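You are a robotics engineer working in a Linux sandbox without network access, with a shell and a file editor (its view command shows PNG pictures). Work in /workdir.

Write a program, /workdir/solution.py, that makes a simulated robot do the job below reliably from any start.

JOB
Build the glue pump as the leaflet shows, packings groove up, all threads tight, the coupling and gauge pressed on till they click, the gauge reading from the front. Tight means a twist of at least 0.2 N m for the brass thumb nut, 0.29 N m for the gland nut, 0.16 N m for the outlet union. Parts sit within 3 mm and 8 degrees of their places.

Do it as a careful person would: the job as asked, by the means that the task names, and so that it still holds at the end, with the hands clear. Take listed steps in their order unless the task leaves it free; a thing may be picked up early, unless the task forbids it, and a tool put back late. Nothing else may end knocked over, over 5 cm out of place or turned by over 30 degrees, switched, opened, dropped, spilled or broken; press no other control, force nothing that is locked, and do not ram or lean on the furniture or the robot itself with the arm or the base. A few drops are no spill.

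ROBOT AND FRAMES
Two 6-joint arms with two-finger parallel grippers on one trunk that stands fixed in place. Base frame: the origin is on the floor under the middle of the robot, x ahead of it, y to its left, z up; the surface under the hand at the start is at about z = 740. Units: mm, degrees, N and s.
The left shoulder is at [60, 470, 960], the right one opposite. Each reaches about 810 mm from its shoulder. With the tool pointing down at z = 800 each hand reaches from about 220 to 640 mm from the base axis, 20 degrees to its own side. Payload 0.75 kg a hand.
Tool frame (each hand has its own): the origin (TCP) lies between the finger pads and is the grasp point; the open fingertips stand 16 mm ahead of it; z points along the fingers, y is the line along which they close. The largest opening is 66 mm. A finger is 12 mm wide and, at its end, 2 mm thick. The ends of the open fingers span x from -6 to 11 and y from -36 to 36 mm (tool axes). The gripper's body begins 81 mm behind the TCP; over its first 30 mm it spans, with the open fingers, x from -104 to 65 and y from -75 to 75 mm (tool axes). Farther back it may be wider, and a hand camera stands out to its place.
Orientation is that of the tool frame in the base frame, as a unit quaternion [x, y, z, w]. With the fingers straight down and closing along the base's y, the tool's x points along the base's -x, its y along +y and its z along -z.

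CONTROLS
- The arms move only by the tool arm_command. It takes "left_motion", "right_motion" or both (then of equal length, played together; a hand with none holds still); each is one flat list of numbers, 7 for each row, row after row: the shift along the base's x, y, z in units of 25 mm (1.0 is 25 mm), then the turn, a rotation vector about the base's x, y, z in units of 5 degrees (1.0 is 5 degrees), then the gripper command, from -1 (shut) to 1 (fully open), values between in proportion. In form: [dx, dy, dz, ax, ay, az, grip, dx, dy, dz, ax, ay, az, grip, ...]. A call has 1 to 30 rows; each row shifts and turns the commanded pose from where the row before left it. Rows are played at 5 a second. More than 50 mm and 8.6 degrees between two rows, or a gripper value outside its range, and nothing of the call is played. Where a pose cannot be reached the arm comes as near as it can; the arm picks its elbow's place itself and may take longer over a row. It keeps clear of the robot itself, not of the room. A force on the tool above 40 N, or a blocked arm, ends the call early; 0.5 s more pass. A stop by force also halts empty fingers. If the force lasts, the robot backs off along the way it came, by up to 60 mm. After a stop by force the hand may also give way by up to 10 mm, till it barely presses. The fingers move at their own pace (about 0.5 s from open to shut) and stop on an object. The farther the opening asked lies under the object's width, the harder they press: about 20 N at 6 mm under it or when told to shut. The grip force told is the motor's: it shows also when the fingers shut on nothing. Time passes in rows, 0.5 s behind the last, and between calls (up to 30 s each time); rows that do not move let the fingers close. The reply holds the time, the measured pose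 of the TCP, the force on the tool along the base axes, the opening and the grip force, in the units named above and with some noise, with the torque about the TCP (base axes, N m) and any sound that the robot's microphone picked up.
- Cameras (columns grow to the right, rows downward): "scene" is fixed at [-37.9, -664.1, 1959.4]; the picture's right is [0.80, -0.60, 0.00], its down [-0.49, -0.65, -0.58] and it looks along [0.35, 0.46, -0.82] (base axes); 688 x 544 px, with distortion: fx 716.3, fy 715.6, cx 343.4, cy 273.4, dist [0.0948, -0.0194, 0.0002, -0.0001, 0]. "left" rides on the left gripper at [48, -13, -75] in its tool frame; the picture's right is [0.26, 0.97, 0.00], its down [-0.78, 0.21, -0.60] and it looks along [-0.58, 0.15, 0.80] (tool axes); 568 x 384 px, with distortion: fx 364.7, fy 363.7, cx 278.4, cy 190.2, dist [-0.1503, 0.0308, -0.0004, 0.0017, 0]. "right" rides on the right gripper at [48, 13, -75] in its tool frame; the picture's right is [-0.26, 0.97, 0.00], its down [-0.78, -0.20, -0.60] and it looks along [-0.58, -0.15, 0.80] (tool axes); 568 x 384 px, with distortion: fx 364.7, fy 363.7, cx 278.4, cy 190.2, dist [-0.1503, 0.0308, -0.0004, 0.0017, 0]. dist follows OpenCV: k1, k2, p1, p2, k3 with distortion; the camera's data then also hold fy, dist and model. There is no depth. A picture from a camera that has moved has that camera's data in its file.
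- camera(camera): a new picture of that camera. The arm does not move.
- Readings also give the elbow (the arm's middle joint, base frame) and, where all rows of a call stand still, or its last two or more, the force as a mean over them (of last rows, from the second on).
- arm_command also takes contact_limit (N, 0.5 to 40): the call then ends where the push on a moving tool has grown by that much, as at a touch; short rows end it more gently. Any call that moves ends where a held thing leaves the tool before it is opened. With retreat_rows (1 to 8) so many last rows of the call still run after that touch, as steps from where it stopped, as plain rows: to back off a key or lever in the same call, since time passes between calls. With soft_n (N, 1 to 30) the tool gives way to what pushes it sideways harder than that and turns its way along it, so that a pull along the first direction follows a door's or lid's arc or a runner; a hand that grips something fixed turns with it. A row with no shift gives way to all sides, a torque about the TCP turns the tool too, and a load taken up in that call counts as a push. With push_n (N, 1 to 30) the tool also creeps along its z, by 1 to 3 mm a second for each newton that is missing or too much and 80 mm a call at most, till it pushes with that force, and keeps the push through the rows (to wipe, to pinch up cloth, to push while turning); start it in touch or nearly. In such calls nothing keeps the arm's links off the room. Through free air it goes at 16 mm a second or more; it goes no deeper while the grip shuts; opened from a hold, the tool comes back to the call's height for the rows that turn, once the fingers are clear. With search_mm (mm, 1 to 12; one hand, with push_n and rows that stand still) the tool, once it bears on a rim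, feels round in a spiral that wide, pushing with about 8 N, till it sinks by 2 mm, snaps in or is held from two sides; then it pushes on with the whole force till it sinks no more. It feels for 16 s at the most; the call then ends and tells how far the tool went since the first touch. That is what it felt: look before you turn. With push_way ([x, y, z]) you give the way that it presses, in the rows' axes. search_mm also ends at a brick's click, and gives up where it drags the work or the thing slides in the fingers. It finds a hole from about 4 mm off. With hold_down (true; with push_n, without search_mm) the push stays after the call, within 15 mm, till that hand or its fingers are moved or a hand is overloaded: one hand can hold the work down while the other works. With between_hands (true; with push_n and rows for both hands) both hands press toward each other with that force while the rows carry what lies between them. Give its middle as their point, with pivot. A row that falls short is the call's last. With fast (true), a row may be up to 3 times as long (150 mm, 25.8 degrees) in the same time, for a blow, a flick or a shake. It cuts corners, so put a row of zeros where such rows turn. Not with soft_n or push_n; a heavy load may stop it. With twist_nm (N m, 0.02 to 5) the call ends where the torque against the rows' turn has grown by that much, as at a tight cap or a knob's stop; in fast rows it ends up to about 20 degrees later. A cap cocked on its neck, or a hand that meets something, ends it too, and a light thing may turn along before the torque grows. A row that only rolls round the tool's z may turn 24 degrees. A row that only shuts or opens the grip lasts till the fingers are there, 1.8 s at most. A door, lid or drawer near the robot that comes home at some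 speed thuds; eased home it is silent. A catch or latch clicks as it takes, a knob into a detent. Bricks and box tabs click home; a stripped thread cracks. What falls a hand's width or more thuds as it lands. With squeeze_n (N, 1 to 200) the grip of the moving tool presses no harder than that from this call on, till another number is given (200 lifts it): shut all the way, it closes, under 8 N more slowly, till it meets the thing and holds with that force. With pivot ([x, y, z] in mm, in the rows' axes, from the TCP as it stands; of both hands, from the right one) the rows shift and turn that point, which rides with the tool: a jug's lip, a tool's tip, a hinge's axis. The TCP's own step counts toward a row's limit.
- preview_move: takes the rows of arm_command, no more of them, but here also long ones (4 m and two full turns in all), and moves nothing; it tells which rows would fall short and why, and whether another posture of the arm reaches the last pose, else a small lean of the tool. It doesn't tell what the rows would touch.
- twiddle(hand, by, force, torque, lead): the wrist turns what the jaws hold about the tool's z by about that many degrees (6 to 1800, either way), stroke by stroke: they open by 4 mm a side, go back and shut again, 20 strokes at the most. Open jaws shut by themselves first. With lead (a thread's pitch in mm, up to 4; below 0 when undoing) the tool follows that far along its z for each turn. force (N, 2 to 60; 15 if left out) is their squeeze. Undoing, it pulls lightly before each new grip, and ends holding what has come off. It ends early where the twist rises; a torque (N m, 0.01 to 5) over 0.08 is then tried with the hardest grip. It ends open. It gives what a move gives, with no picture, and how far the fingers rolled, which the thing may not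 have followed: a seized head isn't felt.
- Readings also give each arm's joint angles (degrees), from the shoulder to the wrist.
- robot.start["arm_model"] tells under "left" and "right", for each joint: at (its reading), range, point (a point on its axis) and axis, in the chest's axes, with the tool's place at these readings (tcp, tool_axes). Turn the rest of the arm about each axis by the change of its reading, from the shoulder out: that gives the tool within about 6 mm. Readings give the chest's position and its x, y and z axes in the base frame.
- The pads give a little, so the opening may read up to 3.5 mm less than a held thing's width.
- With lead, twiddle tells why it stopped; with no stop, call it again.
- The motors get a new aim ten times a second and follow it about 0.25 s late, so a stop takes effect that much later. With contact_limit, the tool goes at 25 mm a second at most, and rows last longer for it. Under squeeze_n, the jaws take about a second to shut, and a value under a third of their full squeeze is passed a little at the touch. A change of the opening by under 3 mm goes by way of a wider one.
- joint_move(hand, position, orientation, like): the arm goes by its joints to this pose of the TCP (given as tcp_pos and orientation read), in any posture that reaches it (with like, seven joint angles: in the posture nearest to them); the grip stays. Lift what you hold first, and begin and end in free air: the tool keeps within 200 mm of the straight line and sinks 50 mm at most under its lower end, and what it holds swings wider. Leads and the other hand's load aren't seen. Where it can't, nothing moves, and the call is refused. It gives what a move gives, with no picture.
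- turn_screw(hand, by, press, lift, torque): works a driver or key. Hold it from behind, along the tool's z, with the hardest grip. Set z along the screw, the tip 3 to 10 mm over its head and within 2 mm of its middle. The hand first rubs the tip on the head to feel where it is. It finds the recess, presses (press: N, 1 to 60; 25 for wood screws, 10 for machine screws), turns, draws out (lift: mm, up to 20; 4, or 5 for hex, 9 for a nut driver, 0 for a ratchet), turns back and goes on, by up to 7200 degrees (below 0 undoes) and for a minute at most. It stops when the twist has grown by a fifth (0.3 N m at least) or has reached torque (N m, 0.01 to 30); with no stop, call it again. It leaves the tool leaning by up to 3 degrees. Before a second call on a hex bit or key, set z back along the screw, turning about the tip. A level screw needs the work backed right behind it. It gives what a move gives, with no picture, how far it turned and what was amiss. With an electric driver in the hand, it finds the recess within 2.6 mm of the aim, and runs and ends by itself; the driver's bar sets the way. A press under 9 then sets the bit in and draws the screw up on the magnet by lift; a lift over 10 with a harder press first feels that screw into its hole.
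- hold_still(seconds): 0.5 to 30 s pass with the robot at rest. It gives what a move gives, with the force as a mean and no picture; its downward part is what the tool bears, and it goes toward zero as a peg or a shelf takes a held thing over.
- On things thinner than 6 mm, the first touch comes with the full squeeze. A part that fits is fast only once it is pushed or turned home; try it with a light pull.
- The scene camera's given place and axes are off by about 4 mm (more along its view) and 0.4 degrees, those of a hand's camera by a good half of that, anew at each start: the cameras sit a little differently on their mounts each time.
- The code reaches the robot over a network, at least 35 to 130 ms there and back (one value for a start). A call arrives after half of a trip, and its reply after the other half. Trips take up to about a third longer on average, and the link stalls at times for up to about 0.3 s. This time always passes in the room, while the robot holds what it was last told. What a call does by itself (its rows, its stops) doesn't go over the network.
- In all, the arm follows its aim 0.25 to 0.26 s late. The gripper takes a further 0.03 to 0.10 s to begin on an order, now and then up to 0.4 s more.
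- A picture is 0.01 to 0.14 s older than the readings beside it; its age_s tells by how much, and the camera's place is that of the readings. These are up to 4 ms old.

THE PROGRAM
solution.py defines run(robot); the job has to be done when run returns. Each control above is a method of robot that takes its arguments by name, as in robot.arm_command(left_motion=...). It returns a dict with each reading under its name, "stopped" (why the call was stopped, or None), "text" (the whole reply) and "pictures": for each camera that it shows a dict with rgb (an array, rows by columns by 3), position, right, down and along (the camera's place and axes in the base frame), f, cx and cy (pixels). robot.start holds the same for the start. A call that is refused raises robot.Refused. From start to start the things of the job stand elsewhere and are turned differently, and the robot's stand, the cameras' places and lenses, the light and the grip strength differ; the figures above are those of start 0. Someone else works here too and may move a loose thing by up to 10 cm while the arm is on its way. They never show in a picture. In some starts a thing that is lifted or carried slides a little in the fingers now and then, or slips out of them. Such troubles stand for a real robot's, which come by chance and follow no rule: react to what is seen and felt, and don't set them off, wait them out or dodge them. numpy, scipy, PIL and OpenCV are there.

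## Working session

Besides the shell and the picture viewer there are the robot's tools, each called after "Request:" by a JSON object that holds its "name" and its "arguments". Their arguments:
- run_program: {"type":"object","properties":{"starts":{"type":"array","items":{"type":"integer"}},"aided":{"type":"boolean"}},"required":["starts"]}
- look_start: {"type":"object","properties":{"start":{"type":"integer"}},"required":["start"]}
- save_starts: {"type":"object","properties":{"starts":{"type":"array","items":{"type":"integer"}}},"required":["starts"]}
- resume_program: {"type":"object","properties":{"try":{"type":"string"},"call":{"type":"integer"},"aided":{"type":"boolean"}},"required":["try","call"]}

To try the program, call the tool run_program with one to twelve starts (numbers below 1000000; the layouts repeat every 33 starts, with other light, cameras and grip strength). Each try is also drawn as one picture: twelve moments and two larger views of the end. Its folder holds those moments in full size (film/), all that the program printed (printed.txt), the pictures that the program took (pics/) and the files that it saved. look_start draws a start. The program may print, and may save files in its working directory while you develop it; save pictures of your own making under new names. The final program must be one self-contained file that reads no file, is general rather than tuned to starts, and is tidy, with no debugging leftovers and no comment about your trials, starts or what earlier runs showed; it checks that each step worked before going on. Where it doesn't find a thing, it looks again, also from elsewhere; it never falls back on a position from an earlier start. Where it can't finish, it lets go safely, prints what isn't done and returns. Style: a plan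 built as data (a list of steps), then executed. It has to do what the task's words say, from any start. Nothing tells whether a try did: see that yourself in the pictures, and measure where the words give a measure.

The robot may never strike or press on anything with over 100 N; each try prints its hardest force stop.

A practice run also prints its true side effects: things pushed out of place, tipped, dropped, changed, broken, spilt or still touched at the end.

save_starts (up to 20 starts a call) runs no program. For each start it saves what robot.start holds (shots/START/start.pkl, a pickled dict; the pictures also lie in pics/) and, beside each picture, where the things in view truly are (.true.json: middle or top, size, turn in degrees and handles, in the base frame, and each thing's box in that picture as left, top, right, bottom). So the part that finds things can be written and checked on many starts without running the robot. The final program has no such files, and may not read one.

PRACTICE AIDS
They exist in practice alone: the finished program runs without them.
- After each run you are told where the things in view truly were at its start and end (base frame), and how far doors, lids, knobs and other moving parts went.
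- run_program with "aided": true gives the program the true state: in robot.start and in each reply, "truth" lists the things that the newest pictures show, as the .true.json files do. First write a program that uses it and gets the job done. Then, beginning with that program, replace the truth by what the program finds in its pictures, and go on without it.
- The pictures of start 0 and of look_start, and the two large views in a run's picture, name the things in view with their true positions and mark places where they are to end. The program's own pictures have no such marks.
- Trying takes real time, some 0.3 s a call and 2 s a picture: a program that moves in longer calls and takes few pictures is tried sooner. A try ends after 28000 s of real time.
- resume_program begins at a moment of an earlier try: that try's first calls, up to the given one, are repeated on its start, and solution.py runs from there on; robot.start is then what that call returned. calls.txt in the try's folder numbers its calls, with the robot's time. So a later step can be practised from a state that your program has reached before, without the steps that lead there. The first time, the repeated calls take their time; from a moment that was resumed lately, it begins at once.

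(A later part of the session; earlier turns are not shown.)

```bash
cd /workdir && ls && wc -l src/*.py dev/*.py solution.py && cat solution.py && cat dev/x.py dev/lab.py
```

```text
dev
pics
runs
shots
solution.py
src
start0
tmp
  258 src/a_arm.py
  132 src/b_shapes.py
  212 src/c_sight.py
  222 src/d_world.py
  258 src/e_hands.py
   22 dev/data.py
   41 dev/ex.py
   14 dev/geo.py
   25 dev/kin.py
   54 dev/lab.py
   52 dev/m0.py
    4 dev/ov.py
    8 dev/pics.py
   14 dev/rec.py
   16 dev/sheet.py
   20 dev/v0.py
   80 dev/v1.py
   22 dev/x.py
    6 solution.py
 1460 total
import sys; sys.path[:0]=['/workdir/dev','/workdir/src']
from x import *
def run(robot):
    robot=lab.begin(robot); H=lab.restore('/workdir/runs/018_start19/cp_large_ball.pkl'); grow(H,SEAT,(0,0,20)); grow(H,LARGE_BALL,(0,0,30.5))
    for kind,z,top in((CAGE,26.5,50),(CYLINDER,20,61),(GASKET,81.5,96),(PISTON,61,96)):
        at=(0,0,z); arm,held,goal,ax,v=bring(H,kind,at,top); insert(H,arm,held,goal,ax,top); finish(H,arm,held,goal,ax,at); lab.save(kind.name.replace(' ','_'),H)
import lab; from e_hands import *
def foot_of(H): return next(p for p in H.world.parts if len(p.kind.lines))
def where(arm,held,goal,tag):
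    p,R=arm.pose(); note(tag,d=p+R@held.base-goal.base,F=np.array(arm.reply[arm.name+'_contact_force']),T=str(arm.reply[arm.name+'_wrist_torque']),op=arm.opening,stop=arm.reply['stopped'])
def bring(H,kind,at,top,yaw=0,over=28,**kw):
    foot=foot_of(H); part=min((p for p in H.world.parts if p.kind is kind),key=lambda p:norm(p.base-foot.base)); goal=Body(kind,foot.point(*at),foot.axes@spin(yaw))
    arm,held,ax=H.fetch(part,goal,**kw)
    H.travel(arm,arm.within_reach(np.r_[goal.base[:2],TABLE+top+over]-ax@held.base+ax[:,0]*[1,1,0]*(16-60*ax[2,0]),ax),ax,GRIPS[kind].height)
    v=H.look(arm); held=H.see_held(v,held); hb=H.in_world(held,v.at,v.hand)
    f=v.fit(foot,[hb],reach=4); note('target',v,f,hb,df=f.base-foot.base); foot.base,foot.axes=f.base,f.axes
    return arm,held,Body(kind,foot.point(*at),foot.axes@spin(yaw)),ax,v
def truth(H,goal,r=25): return [(t['name'][:9],t['centre'],t['tilt'],t['yaw']) for t in H.robot.truth if norm(np.array(t['centre'][:2])-goal.base[:2])<r and t['name']!='pump foot'][-3:]
def insert(H,arm,held,goal,ax,top,force=6):
    arm.go(arm.line(np.r_[goal.base[:2],TABLE+top+4]-ax@held.base,ax,15)); where(arm,held,goal,'above'); arm.trim(held.base,goal.base); where(arm,held,goal,'trim')
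    p,R=arm.pose(); arm.lift((goal.base-p-R@held.base)[2]-1,5,learn=False); where(arm,held,goal,'down')
    if force: arm.follow([arm.joints]*3,force=(0,0,-force)); where(arm,held,goal,'push'); arm.follow([arm.joints],learn=False)
def finish(H,arm,held,goal,ax,at,clear=55,add=True):
    arm.set_grip(GRIPS[held.kind].width+9); arm.lift(clear,learn=False); arm.grip=66; arm.go(arm.line(arm.pose()[0]+ax[:,0]*[1,1,0]*40,ax),rest=2)
    v=H.look(arm); foot=foot_of(H); b=v.fit(goal,[foot],reach=3,doubt=(1,1,4,3,3,3)); note('after',v,b,d=b.base-goal.base,truth=truth(H,goal))
    if add: grow(H,held.kind,at)
def grow(H,kind,at):
    foot=foot_of(H); foot.kind=Kind('pump',face=FOOT.face,pieces=[*foot.kind.pieces,(kind,at)],lines=FOOT.lines,ground=FOOT.ground)
"""development harness: notes, overlays, checkpoints"""
import sys,pickle,time,builtins,os; sys.path[:0]=['/workdir/dev','/workdir/src']
import numpy as np,cv2
np.set_printoptions(suppress=True,precision=1,linewidth=200,floatmode='fixed')
LOG=[]; N=[0]
class Rec:
    def __init__(s,robot): s._r=robot; s.start=robot.start; s.Refused=robot.Refused; s.n=0; s.last=None; s.log=[]
    def __getattr__(s,n):
        if n.startswith('__'): raise AttributeError(n)
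        f=getattr(s._r,n)
        def g(**kw):
            r=f(**kw); s.n+=1; s.last=r
            if 'truth' in r: s.truth=r['truth']
            t=r['text']; extra=[l for l in t.split('\n') if not any(l.startswith(k) for k in('clock','left_','right_','chest'))]
            with open('replies.txt','a') as o: o.write(f"{s.n} {n} {({k:v for k,v in kw.items() if 'motion' not in k})} t={r.get('clock')} {' | '.join(extra) if n!='camera' else ''}\n")
            return r
        return g
ROBOT=[None]
def fmt(v): return f'{v:.2f}' if isinstance(v,(float,np.floating)) else str(v)
def note(tag,view=None,*bodies,**kw):
    s=f"{ROBOT[0].n if ROBOT[0] else ''} {tag} "+' '.join(f'[{b.kind.name} {b.base} s{b.support:.2f} v{b.shown:.2f}]' for b in bodies)+' '+' '.join(f'{k}={fmt(v)}' for k,v in kw.items())
    if view is not None:
        N[0]+=1; s+=f' #{N[0]}'; sc=1.5; W=np.array([567,383]); im=cv2.resize(np.ascontiguousarray(view.rgb[::-1,::-1,::-1]),None,fx=sc,fy=sc,interpolation=cv2.INTER_CUBIC)
        for b in bodies:
            for p in view.edges(b,[o for o in bodies if o is not b],5)[1]: cv2.circle(im,tuple(((W-p+.5)*sc*16-8).astype(int).tolist()),12,(255,0,255),-1,cv2.LINE_AA,4)
        os.makedirs('ov',exist_ok=True); cv2.putText(im,f'{N[0]} {tag}',(5,20),0,.7,(0,255,255),2); cv2.imwrite(f'ov/{N[0]:03d}.jpg',im)
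        r=view.arm.robot; view.arm.robot=None
        pickle.dump((tag,view,[(b.kind.name,b.base,b.axes) for b in bodies]),open(f'ov/{N[0]:03d}.pkl','wb')); view.arm.robot=r
    with open('notes.txt','a') as o: o.write(s+'\n')
builtins.note=note
import b_shapes
KINDS={k.name:k for k in vars(b_shapes).values() if isinstance(k,b_shapes.Kind)}
class P(pickle.Pickler):
    def persistent_id(s,o):
        if isinstance(o,Rec): return 'robot'
        if isinstance(o,b_shapes.Kind) and KINDS.get(o.name) is o: return o.name
        if isinstance(o,np.ndarray) and o.shape[:2]==(384,568): return 'none'
class U(pickle.Unpickler):
    def persistent_load(s,i): return ROBOT[0] if i=='robot' else None if i=='none' else KINDS[i]
def save(name,state):
    with open(f'cp_{name}.pkl','wb') as f: P(f).dump((ROBOT[0].n,state))
    note('checkpoint '+str(name))
def restore(path):
    n,state=U(open(path,'rb')).load()
    if ROBOT[0]: ROBOT[0].n=n
    return state
def begin(robot): ROBOT[0]=Rec(robot); return ROBOT[0]
import a_arm
_follow=a_arm.Arm.follow
def follow(self,path,*a,**kw):
    q0=self.joints.copy(); a0=self.aim.copy(); r=_follow(self,path,*a,**kw)
    with open('follow.txt','a') as o: o.write(f"{ROBOT[0].n if ROBOT[0] else 0} {self.name[0]} n{len(path)} "+' '.join(k+'='+','.join(f'{x:.2f}' for x in v) for k,v in dict(want=path[-1]-q0,daim=self.aim-a0,got=self.joints-q0,lead=self.aim-self.joints,play=self.play_now,q=self.joints).items())+'\n')
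    return r
a_arm.Arm.follow=follow
```

```bash
cd /workdir && cat src/a_arm.py src/b_shapes.py
```

```text
import cv2
import numpy as np
from scipy import ndimage
from scipy.spatial.transform import Rotation

TABLE = 740.0
UP = np.array([0.0, 0.0, 1.0])
DOWN = np.diag([-1.0, 1.0, -1.0])
JOINTS = [0, 1, 3, 4, 5, 6]
WRIST = 200.0
REACH = 590.0
WIDEST = 66.0
norm = np.linalg.norm


class Trouble(Exception):
    """A step, or one attempt at it, did not work."""


def turn(vector):
    """Rotation matrix of a rotation vector in degrees."""
    return cv2.Rodrigues(np.radians(np.asarray(vector, float)))[0]


def spin(degrees):
    return turn([0, 0, degrees])


def turn_between(before, after):
    return Rotation.from_matrix(after @ before.T).as_rotvec(degrees=True)


def heading(vector):
    return np.degrees(np.arctan2(vector[1], vector[0]))


def wrap(degrees, period=360):
    return (degrees + period / 2) % period - period / 2


def cross(a, b):
    return a[..., [1, 2, 0]] * b[..., [2, 0, 1]] - a[..., [2, 0, 1]] * b[..., [1, 2, 0]]


def hand_axes(bearing, lean=0.0):
    """Fingers down, camera looking toward bearing, fingertips leaning that way."""
    return spin(bearing) @ turn([0, -lean, 0]) @ DOWN


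def squared(matrix):
    left, _, right = np.linalg.svd(np.array(matrix, float))
    return left @ right


def camera_axes(picture):
    return squared([picture["right"], picture["down"], picture["along"]]).T


# ------------------------------------------------------------------ the arms

class Arm:
    """Moves one hand to true poses, allowing for joint offsets and joint friction."""

    PLAY = np.array([0.14, 1.2, 0.33, 0.15, 0.2, 0.3])
    SAG = np.array([0.0, -0.4, -0.4, 0.0, 0.0, 0.0])
    STIFFNESS = np.array([1350.0, 2300.0, 2700.0, 500.0, 750.0, 180.0])

    def __init__(self, robot, name):
        self.robot, self.name = robot, name
        self.errors = np.zeros(15)  # joint offsets, camera shift, camera turn, shoulder shift
        model, chest = robot.start["arm_model"][name], np.array(robot.start["chest position"])
        self.home = np.array(model["at"])[JOINTS]
        self.limits = np.array(model["range"])[JOINTS]
        self.points = np.array(model["point"])[JOINTS] + chest
        self.axes = np.array(model["axis"])[JOINTS]
        self.axes /= norm(self.axes, axis=1)[:, None]
        self.tool = np.array(model["tcp"]) + chest, squared(model["tool_axes"]).T
        self.shoulder = self.points[1]
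        self.read(robot.start)
        (at, axes, _), picture = self.forward(self.joints), robot.start["pictures"][name]
        self.mount = axes.T @ (picture["position"] - at), axes.T @ camera_axes(picture)
        self.aim = self.joints + self.SAG
        self.grip = self.opening
        self.strain = np.zeros(6)
        self.play_now = self.PLAY.copy()
        self.band_doubt = np.array([np.diag([0.3, 0.3 * p]) ** 2 for p in self.PLAY])

    def forward(self, joints):
        """Tool position, tool axes and Jacobian (per radian) at these joint angles."""
        rotation, shift, axes, points = np.eye(3), np.zeros(3), [], []
        for axis, point, angle in zip(self.axes, self.points, joints - self.home):
            axes.append(rotation @ axis)
            points.append(rotation @ point + shift)
            step = turn(axis * angle)
            shift = rotation @ (point - step @ point) + shift
            rotation = rotation @ step
        position, axes = rotation @ self.tool[0] + shift, np.array(axes)
        return position, rotation @ self.tool[1], np.c_[cross(axes, position - points), axes].T

    def inverse(self, position, axes, joints):
        joints = np.array(joints, float)
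        for _ in range(40):
            at, turned, jacobian = self.forward(joints)
            miss = np.r_[position - at, np.radians(turn_between(turned, axes))]
            step = np.degrees(np.linalg.lstsq(jacobian, miss, rcond=None)[0])
            joints += step * min(1, 15 / (abs(step).max() + 1e-9))
            if abs(step).max() < 2e-3:
                return joints
        raise Trouble(f"the {self.name} hand does not reach {np.round(position)}")

    def read(self, reply):
        self.reply = reply
        self.read_pose = (np.array(reply[self.name + "_tcp_pos"]),
                          Rotation.from_quat(reply[self.name + "_orientation"]).as_matrix())
        self.joints = np.array(reply[self.name + "_joint angles"])[JOINTS]
        at, _, jacobian = self.forward(self.joints)
        self.joints += np.degrees(np.linalg.pinv(jacobian[:3]) @ (self.read_pose[0] - at))
        self.opening = reply[self.name + "_opening"]

    def truly(self, joints):
        position, axes, jacobian = self.forward(joints + self.errors[:6])
        return position + self.errors[12:], axes, jacobian

    def pose(self):
        """Where the tool truly is."""
        return self.truly(self.joints)[:2]

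    def solve(self, position, axes, near=None):
        """Motor angles that truly put the tool at this pose."""
        if near is None:
            out = position - WRIST * axes[:, 2] - self.shoulder
            roll = wrap(heading(axes[:, 1]) - 90 - heading(out))
            near = np.array([heading(out) * self.axes[0, 2], 20, 90, 0, 65, roll * np.sign(self.axes[5, 2])])
        return self.inverse(position - self.errors[12:], axes, near + self.errors[:6]) - self.errors[:6]

    def play(self, aims, rest=0, **options):
        """Sends motor angles as rows; returns why the robot stopped, if it did."""
        aims = list(aims) + [aims[-1]] * rest
        for first in range(0, len(aims), 30):
            rows, (at, turned, _) = [], self.forward(self.aim)
            for self.aim in aims[first:first + 30]:
                position, axes, _ = self.forward(self.aim)
                rows += [*(position - at) / 25, *turn_between(turned, axes) / 5, np.clip(self.grip / 33 - 1, -1, 1)]
                at, turned = position, axes
            self.read(self.robot.arm_command(**{self.name + "_motion": [float(v) for v in rows]}, **options))
            if self.reply["stopped"] or "out of reach" in self.reply["text"]:
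                self.lose_aim()
                return self.reply["stopped"] or "fell short"
        return None

    def lose_aim(self):
        self.aim, self.strain = self.joints + self.SAG, np.zeros(6)
        self.band_doubt[:, 0, 0] += 1.0

    def slack(self, joints):
        """The share of the learnt friction that each joint has in this posture."""
        position, axes, _ = self.forward(joints)
        return np.array([1, 0.36 + norm((position - WRIST * axes[:, 2] - self.shoulder)[:2]) / 800, 1, 1, 1, 1])

    def follow(self, path, rest=1, force=(0, 0, 0), learn=True, **options):
        """Runs along motor angles, leading each joint by its friction, and at the end by a force to exert."""
        before, last, lead, aims = self.joints, self.joints, self.aim - self.joints - self.strain, []
        way, strain = np.zeros(6), self.forward(path[-1])[2][:3].T @ force / self.STIFFNESS
        for number, joints in enumerate(path, 1):
            moving = abs(joints - last) > 0.04
            way = np.where(moving, np.sign(joints - last), way)
            last = np.where(moving, joints, last)
            lead = np.where(moving, self.SAG + way * self.play_now * self.slack(joints), lead)
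            aims.append(joints + lead + self.strain + (strain - self.strain) * number / len(path))
        self.strain = strain
        stopped = self.play(self.split(aims), rest, **options)
        self.band_doubt += np.diag([0.006, 0.003]) ** 2 * norm(self.joints[1:3] - before[1:3]) ** 2 + np.diag([4e-4, 1e-4])
        if learn and not stopped and not strain.any():
            self.learn_friction(way, self.joints - before)
        return stopped

    def learn_friction(self, way, moved):
        slack = self.slack(self.joints)
        for joint in np.flatnonzero(way):
            sense = np.array([1, way[joint] * slack[joint]])
            surprise = self.aim[joint] - self.joints[joint] - self.SAG[joint] - sense[1] * self.play_now[joint]
            if abs(moved[joint]) > 0.06 or surprise * way[joint] > 0:
                doubt = self.band_doubt[joint]
                gain = doubt @ sense / (sense @ doubt @ sense + 0.1 ** 2)
                self.aim[joint] -= gain[0] * surprise
                self.play_now[joint] += gain[1] * np.clip(surprise, -1, 1)
                doubt -= np.outer(gain, sense @ doubt)
        self.play_now = np.clip(self.play_now, 0.3 * self.PLAY, 2.5 * self.PLAY)

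    def split(self, aims):
        """Adds rows between aims that lie too far apart for one row."""
        rows, last = [], self.aim
        for aim in aims:
            (at, turned, _), (position, axes, _) = self.forward(last), self.forward(aim)
            count = int(max(norm(position - at) / 46, norm(turn_between(turned, axes)) / 8.2)) + 1
            rows += list(np.linspace(last, aim, count + 1)[1:])
            last = aim
        return rows

    def line(self, position, axes, step=30.0, start=None):
        """Motor angles along a straight line that slows toward its end."""
        path = [self.joints if start is None else start]
        at, turned, _ = self.truly(path[0])
        rotation = turn_between(turned, axes)
        count = int(max(norm(position - at) / step, norm(rotation) / 6)) + 1
        shares = np.linspace(0, 1, count + 1)[1:]
        if norm(position - at) > 8:
            shares = np.r_[shares[:-1], 1 - 0.3 / count, 1]
        for share in shares:
            path.append(self.solve(at + share * (position - at), turn(share * rotation) @ turned, path[-1]))
        return path[1:]

    def swing(self, position, axes, start=None):
        """Motor angles for a long move at height, around the shoulder."""
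        start = self.joints if start is None else start
        at, goal = self.truly(start)[0], self.solve(position, axes)
        count = int(max(norm(position - at) / 38, abs(goal - start).max() / 7)) + 1
        path = []
        for share in np.r_[np.linspace(0, 1, count + 1)[1:-1], 1 - 0.3 / count]:
            joints = start + share * (goal - start)
            point, turned, _ = self.truly(joints)
            point[2] = at[2] + share * (position[2] - at[2])
            path.append(self.solve(self.within_reach(point, turned), turned, joints))
        return path + [goal]

    def within_reach(self, position, axes):
        """The position, drawn toward the shoulder as far as the arm's length asks."""
        out = position - WRIST * axes[:, 2] - self.shoulder
        spare = np.sqrt(max(REACH ** 2 - out[2] ** 2, 0)) / norm(out[:2])
        return position - np.r_[out[:2], 0] * max(1 - spare, 0)

    def go(self, path, **options):
        """Follows a path through free air."""
        stopped = self.follow(path, **options)
        if stopped:
            raise Trouble(f"the {self.name} arm was stopped: {stopped}")

    def trim(self, point, goal, tolerance=0.35):
        """Brings a point of the tool over goal, with the wrist alone, whose friction is least."""
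        for _ in range(4):
            position, axes, jacobian = self.truly(self.joints)
            miss = (goal - position - axes @ point)[:2]
            if norm(miss) < tolerance:
                break
            if norm(miss) > 4:
                self.go(self.line(position + [*miss, 0], axes))
                continue
            rates = np.radians(jacobian[:3] + cross(jacobian[3:].T, axes @ point).T)[:2] * [0.03, 0, 0, 1, 1, 0]
            step = np.linalg.lstsq(rates, miss, rcond=None)[0] * [0.03, 0, 0, 1, 1, 0]
            self.go([self.joints + np.where(abs(step) > 0.04, step, 0)])

    def lift(self, height, step=30.0, **options):
        position, axes = self.pose()
        return self.follow(self.line(position + height * UP, axes, step), **options)

    def set_grip(self, opening, **options):
        self.grip = min(opening, WIDEST)
        return self.play([self.aim], **options)
from a_arm import *


# ------------------------------------------------------------------ the parts

class Kind:
    """A sort of part: turned profiles of (radius, height), listed from the bore over the top and down."""

    def __init__(self, name, colour=None, face=None, profile=(), ball=0.0, pieces=(), lines=(), ground=None, period=0):
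        self.name, self.colour, self.face, self.ball = name, colour, face, ball
        self.period = period
        self.ground = ground or face and ("table", face[2] + 8)
        if ball:
            angles = np.linspace(0, np.pi, 9)
            profile = [(0.97 * ball * np.sin(a), ball * (1 + 0.97 * np.cos(a)), 0) for a in angles]
        self.cones, self.rings = np.zeros((0, 6)), np.zeros((0, 6))
        self.lines = np.array(lines, float).reshape(-1, 6)
        if len(profile):
            corners = np.array([corner[:2] for corner in profile], float)
            along = np.diff(corners, axis=0)
            out = along[:, ::-1] * [-1, 1] / norm(along, axis=1)[:, None]
            out = np.vstack([out[:1], out[:-1] + out[1:], out[-1:]])
            sharp = [len(corner) == 2 and corner[0] > 0 for corner in profile]
            self.cones = np.c_[0 * along, corners[:-1], corners[1:]]
            self.rings = np.c_[0 * corners, corners, out / norm(out, axis=1)[:, None]][sharp]
        for piece, (x, y, z) in pieces:
            self.cones = np.vstack([self.cones, piece.cones + [x, y, 0, z, 0, z]])
            self.rings = np.vstack([self.rings, piece.rings + [x, y, 0, z, 0, 0]])
        self.pieces = pieces
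        self.height = self.cones[:, 3].max()
        self.radius = (norm(self.cones[:, :2], axis=1) + self.cones[:, [2, 4]].max(1)).max()
        self.mark = np.array([0, 0, face[0] if face else self.height])

    def blocks(self, starts, ways):
        """Which of these rays, in the part's own frame, hit it."""
        cx, cy, r0, z0, r1, z1 = self.cones.T
        (x, y, z), (dx, dy, dz) = starts.T[:, :, None], ways.T[:, :, None]
        x, y, flat = x - cx, y - cy, z0 == z1
        slope = (r1 - r0) / np.where(flat, 1, z1 - z0)
        r, dr = r0 + slope * (z - z0), slope * dz
        a, b, c = dx * dx + dy * dy - dr * dr + 1e-12, x * dx + y * dy - r * dr, x * x + y * y - r * r
        root = np.sqrt(np.maximum(b * b - a * c, 0))
        t = (z0 - z) / (dz + 1e-12)
        r = np.hypot(x + t * dx, y + t * dy)
        hit = flat & (t > 0) & ((r - r0) * (r - r1) <= 0)
        for t in (-b - root) / a, (-b + root) / a:
            hit |= ~flat & (root > 0) & (t > 0) & ((z + t * dz - z0) * (z + t * dz - z1) <= 0)
        return hit.any(1)

    def outline(self, eye, step):
        """Points and tangents of the edges that show from eye, in the part's own frame."""
        edges = []
        for x, y, r, z, out, up in self.rings:
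            count = max(10, int(2 * np.pi * r / step))
            angles = (np.arange(count) + 0.5) * 2 * np.pi / count
            radial = np.c_[np.cos(angles), np.sin(angles), 0 * angles]
            edges.append(np.c_[radial * r + [x, y, z], cross(UP, radial), radial * out + up * UP])
        lines = [(line[:3], line[3:], UP) for line in self.lines]
        for x, y, r, top, r1, bottom in self.cones:
            away = eye[:2] - [x, y]
            if r == r1 and top - bottom > 4 and norm(away) > 1.3 * r:
                for side in -1, 1:
                    radial = spin(heading(away) + side * np.degrees(np.arccos(r / norm(away))))[:, 0]
                    lines.append((radial * r + [x, y, bottom], radial * r + [x, y, top], radial))
        for start, end, out in lines:
            count = max(1, int(norm(end - start) / step / 2))
            points = start + (np.arange(count)[:, None] + 0.5) / count * (end - start)
            edges.append(np.c_[points, np.tile(np.r_[(end - start) / norm(end - start), out], (count, 1))])
        if self.ball:
            # What shows of a polished ball is the mirrored horizon.
            toward = (eye - self.ball * UP) / norm(eye - self.ball * UP)
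            angles = np.linspace(0, 2 * np.pi, max(20, int(5 * self.ball / step)), endpoint=False)
            out = toward + np.c_[np.cos(angles), np.sin(angles), 0 * angles]
            out /= norm(out, axis=1)[:, None]
            along = np.roll(out, 1, 0) - np.roll(out, -1, 0)
            edges.append(np.c_[self.ball * (UP + out), along / norm(along, axis=1)[:, None], out])
        points, tangents, out = np.split(np.vstack(edges), 3, axis=1)
        shows = ~self.blocks(points + 0.12 * out, eye - points)
        return points[shows], tangents[shows]


class Body:
    """A part at a place: base is the middle of its underside."""

    def __init__(self, kind, base, axes=np.eye(3)):
        self.kind, self.base, self.axes = kind, np.array(base, float), axes
        self.support = self.shown = 0.0

    def point(self, *local):
        return self.base + self.axes @ np.array(local, float)

    def mark(self):
        return self.point(*self.kind.mark)

    def blocks(self, points, eye):
        return self.kind.blocks((points - self.base) @ self.axes, (eye - points) @ self.axes)


PACKING = [(6.4, 0), (6.4, 8), (8.4, 8), (9.7, 5, 0), (11.1, 8), (13, 8), (13, 0)]
SEAT = Kind("valve seat", "white", (16, 8.8, 15), [(5.8, 0), (5.8, 13), (8.8, 16), (15, 16), (15, 0)])
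LARGE_BALL = Kind("large ball", "bright", (13, 0, 6.8), ball=9.5)
SMALL_BALL = Kind("small ball", "bright", (9.6, 0, 5), ball=7)
CAGE = Kind("ball cage", "brass", (34, 0, 17.6), [(0, 34), (17.2, 34), (18.5, 32.7), (18.5, 0)])
CYLINDER = Kind("cylinder", "steel", (76, 19.8, 22.3),
                [(19.8, 0, 0), (19.8, 76), (22.3, 76), (22.3, 61.5), (27, 61.5), (27, 58), (24, 58, 0), (24, 0)])
GASKET = Kind("gasket", "orange", (8, 22.6, 27.4), [(22.6, 0), (22.6, 8), (27.4, 8), (27.4, 0)])
PISTON = Kind("piston", "white", (16, 0, 19), [(0, 101), (4, 101), (6, 98), (6, 16), (19, 16), (19, 0)])
NUT = Kind("thumb nut", "brass", (15, 4.3, 13.2),
           [(4.3, 0, 0), (4.3, 15), (13.2, 15), (13.5, 5.5), (8.5, 5, 0), (8.5, 0)])
RING = Kind("support ring", "brass", (8, 6.6, 13), [(6.3, 0), (6.3, 7), (7.5, 8), (13, 8), (13, 0)])
BLUE = Kind("blue packing", "blue", (8, 6.4, 13), PACKING)
WHITE = Kind("white packing", "white", (8, 6.4, 13), PACKING)
GLAND = Kind("gland nut", "brass", (22, 6.7, 22.7), [(6.7, 16, 0), (6.7, 22), (22.8, 22), (22.8, 0)])
COUPLING = Kind("coupling", "red", (25, 0, 10),
                [(0, 25), (10, 25), (10, 21.3), (8.5, 21.3, 0), (8.5, 17.4, 0), (11, 17.4), (11, 0)])
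UNION = Kind("outlet union", "steel", (29, 0, 15), [(0, 45), (4, 45), (4, 31.5), (15, 29), (15, 0)])
GAUGE = Kind("gauge", "white", (30, 0, 19.5), [(0, 30), (19.5, 30), (21.5, 30.5), (21.5, 15), (11.5, 15, 0), (11.5, 0)], period=360)
BOX = Kind("stuffing box", "steel", (43, 14, 18), [(13.5, 14, 0), (13.5, 41.5), (15, 43), (18, 43), (18, 19, 0), (28.5, 19), (28.5, 0)])
EAR = Kind("ear", "green", (17.3, 4.8, 12.5), [(4.8, 6, 0), (4.8, 17.3), (12.5, 17.3), (12.5, 6)])
POCKET = Kind("pocket", "steel", (26.5, 15.5, 19), [(5.8, 20), (15.5, 20, 0), (15.5, 26.5), (19, 26.5), (19, 20)])
STUD = Kind("stud", "steel", (121, 0, 3.5), [(0, 121), (2.9, 121), (4, 119.5, 0), (4, 97, 0), (6.5, 97), (6.5, 20)])
BOSS = Kind("outlet boss", "steel", (34, 4.3, 11), [(4.3, 20, 0), (4.3, 32), (6.5, 34), (11, 34), (11, 20)])
NIPPLE = Kind("gauge nipple", "brass", (38, 0, 4.5), [(0, 38), (4.5, 38), (4.5, 25)])
NEEDLE = 225
CORNERS = [spin(angle)[:, 0] * 58 for angle in (90, 210, 330)]
BOSS_AT, NIPPLE_AT = (97, 8.6, 0), (-95, 9.6, 0)
PLATE = [(-122, -49, 18), (122, -49, 18), (122, 71, 18), (-122, 71, 18)]
CASTING = Kind("top casting", "steel", BOX.face, pieces=[(BOX, (0, 0, 0))] + [(EAR, at) for at in CORNERS], ground=("table", 48), period=120)
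FOOT = Kind("pump foot", "steel", POCKET.face, lines=[a + b for a, b in zip(PLATE, PLATE[1:] + PLATE[:1])],
            pieces=[(POCKET, (0, 0, 0)), (BOSS, BOSS_AT), (NIPPLE, NIPPLE_AT)] + [(STUD, at) for at in CORNERS], ground=("green", 28))
LOOSE = {SEAT: 1, LARGE_BALL: 1, CAGE: 1, CYLINDER: 1, GASKET: 1, PISTON: 1, CASTING: 1, NUT: 3, RING: 1,
         BLUE: 2, WHITE: 1, GLAND: 1, COUPLING: 1, SMALL_BALL: 1, UNION: 1, GAUGE: 1}
```

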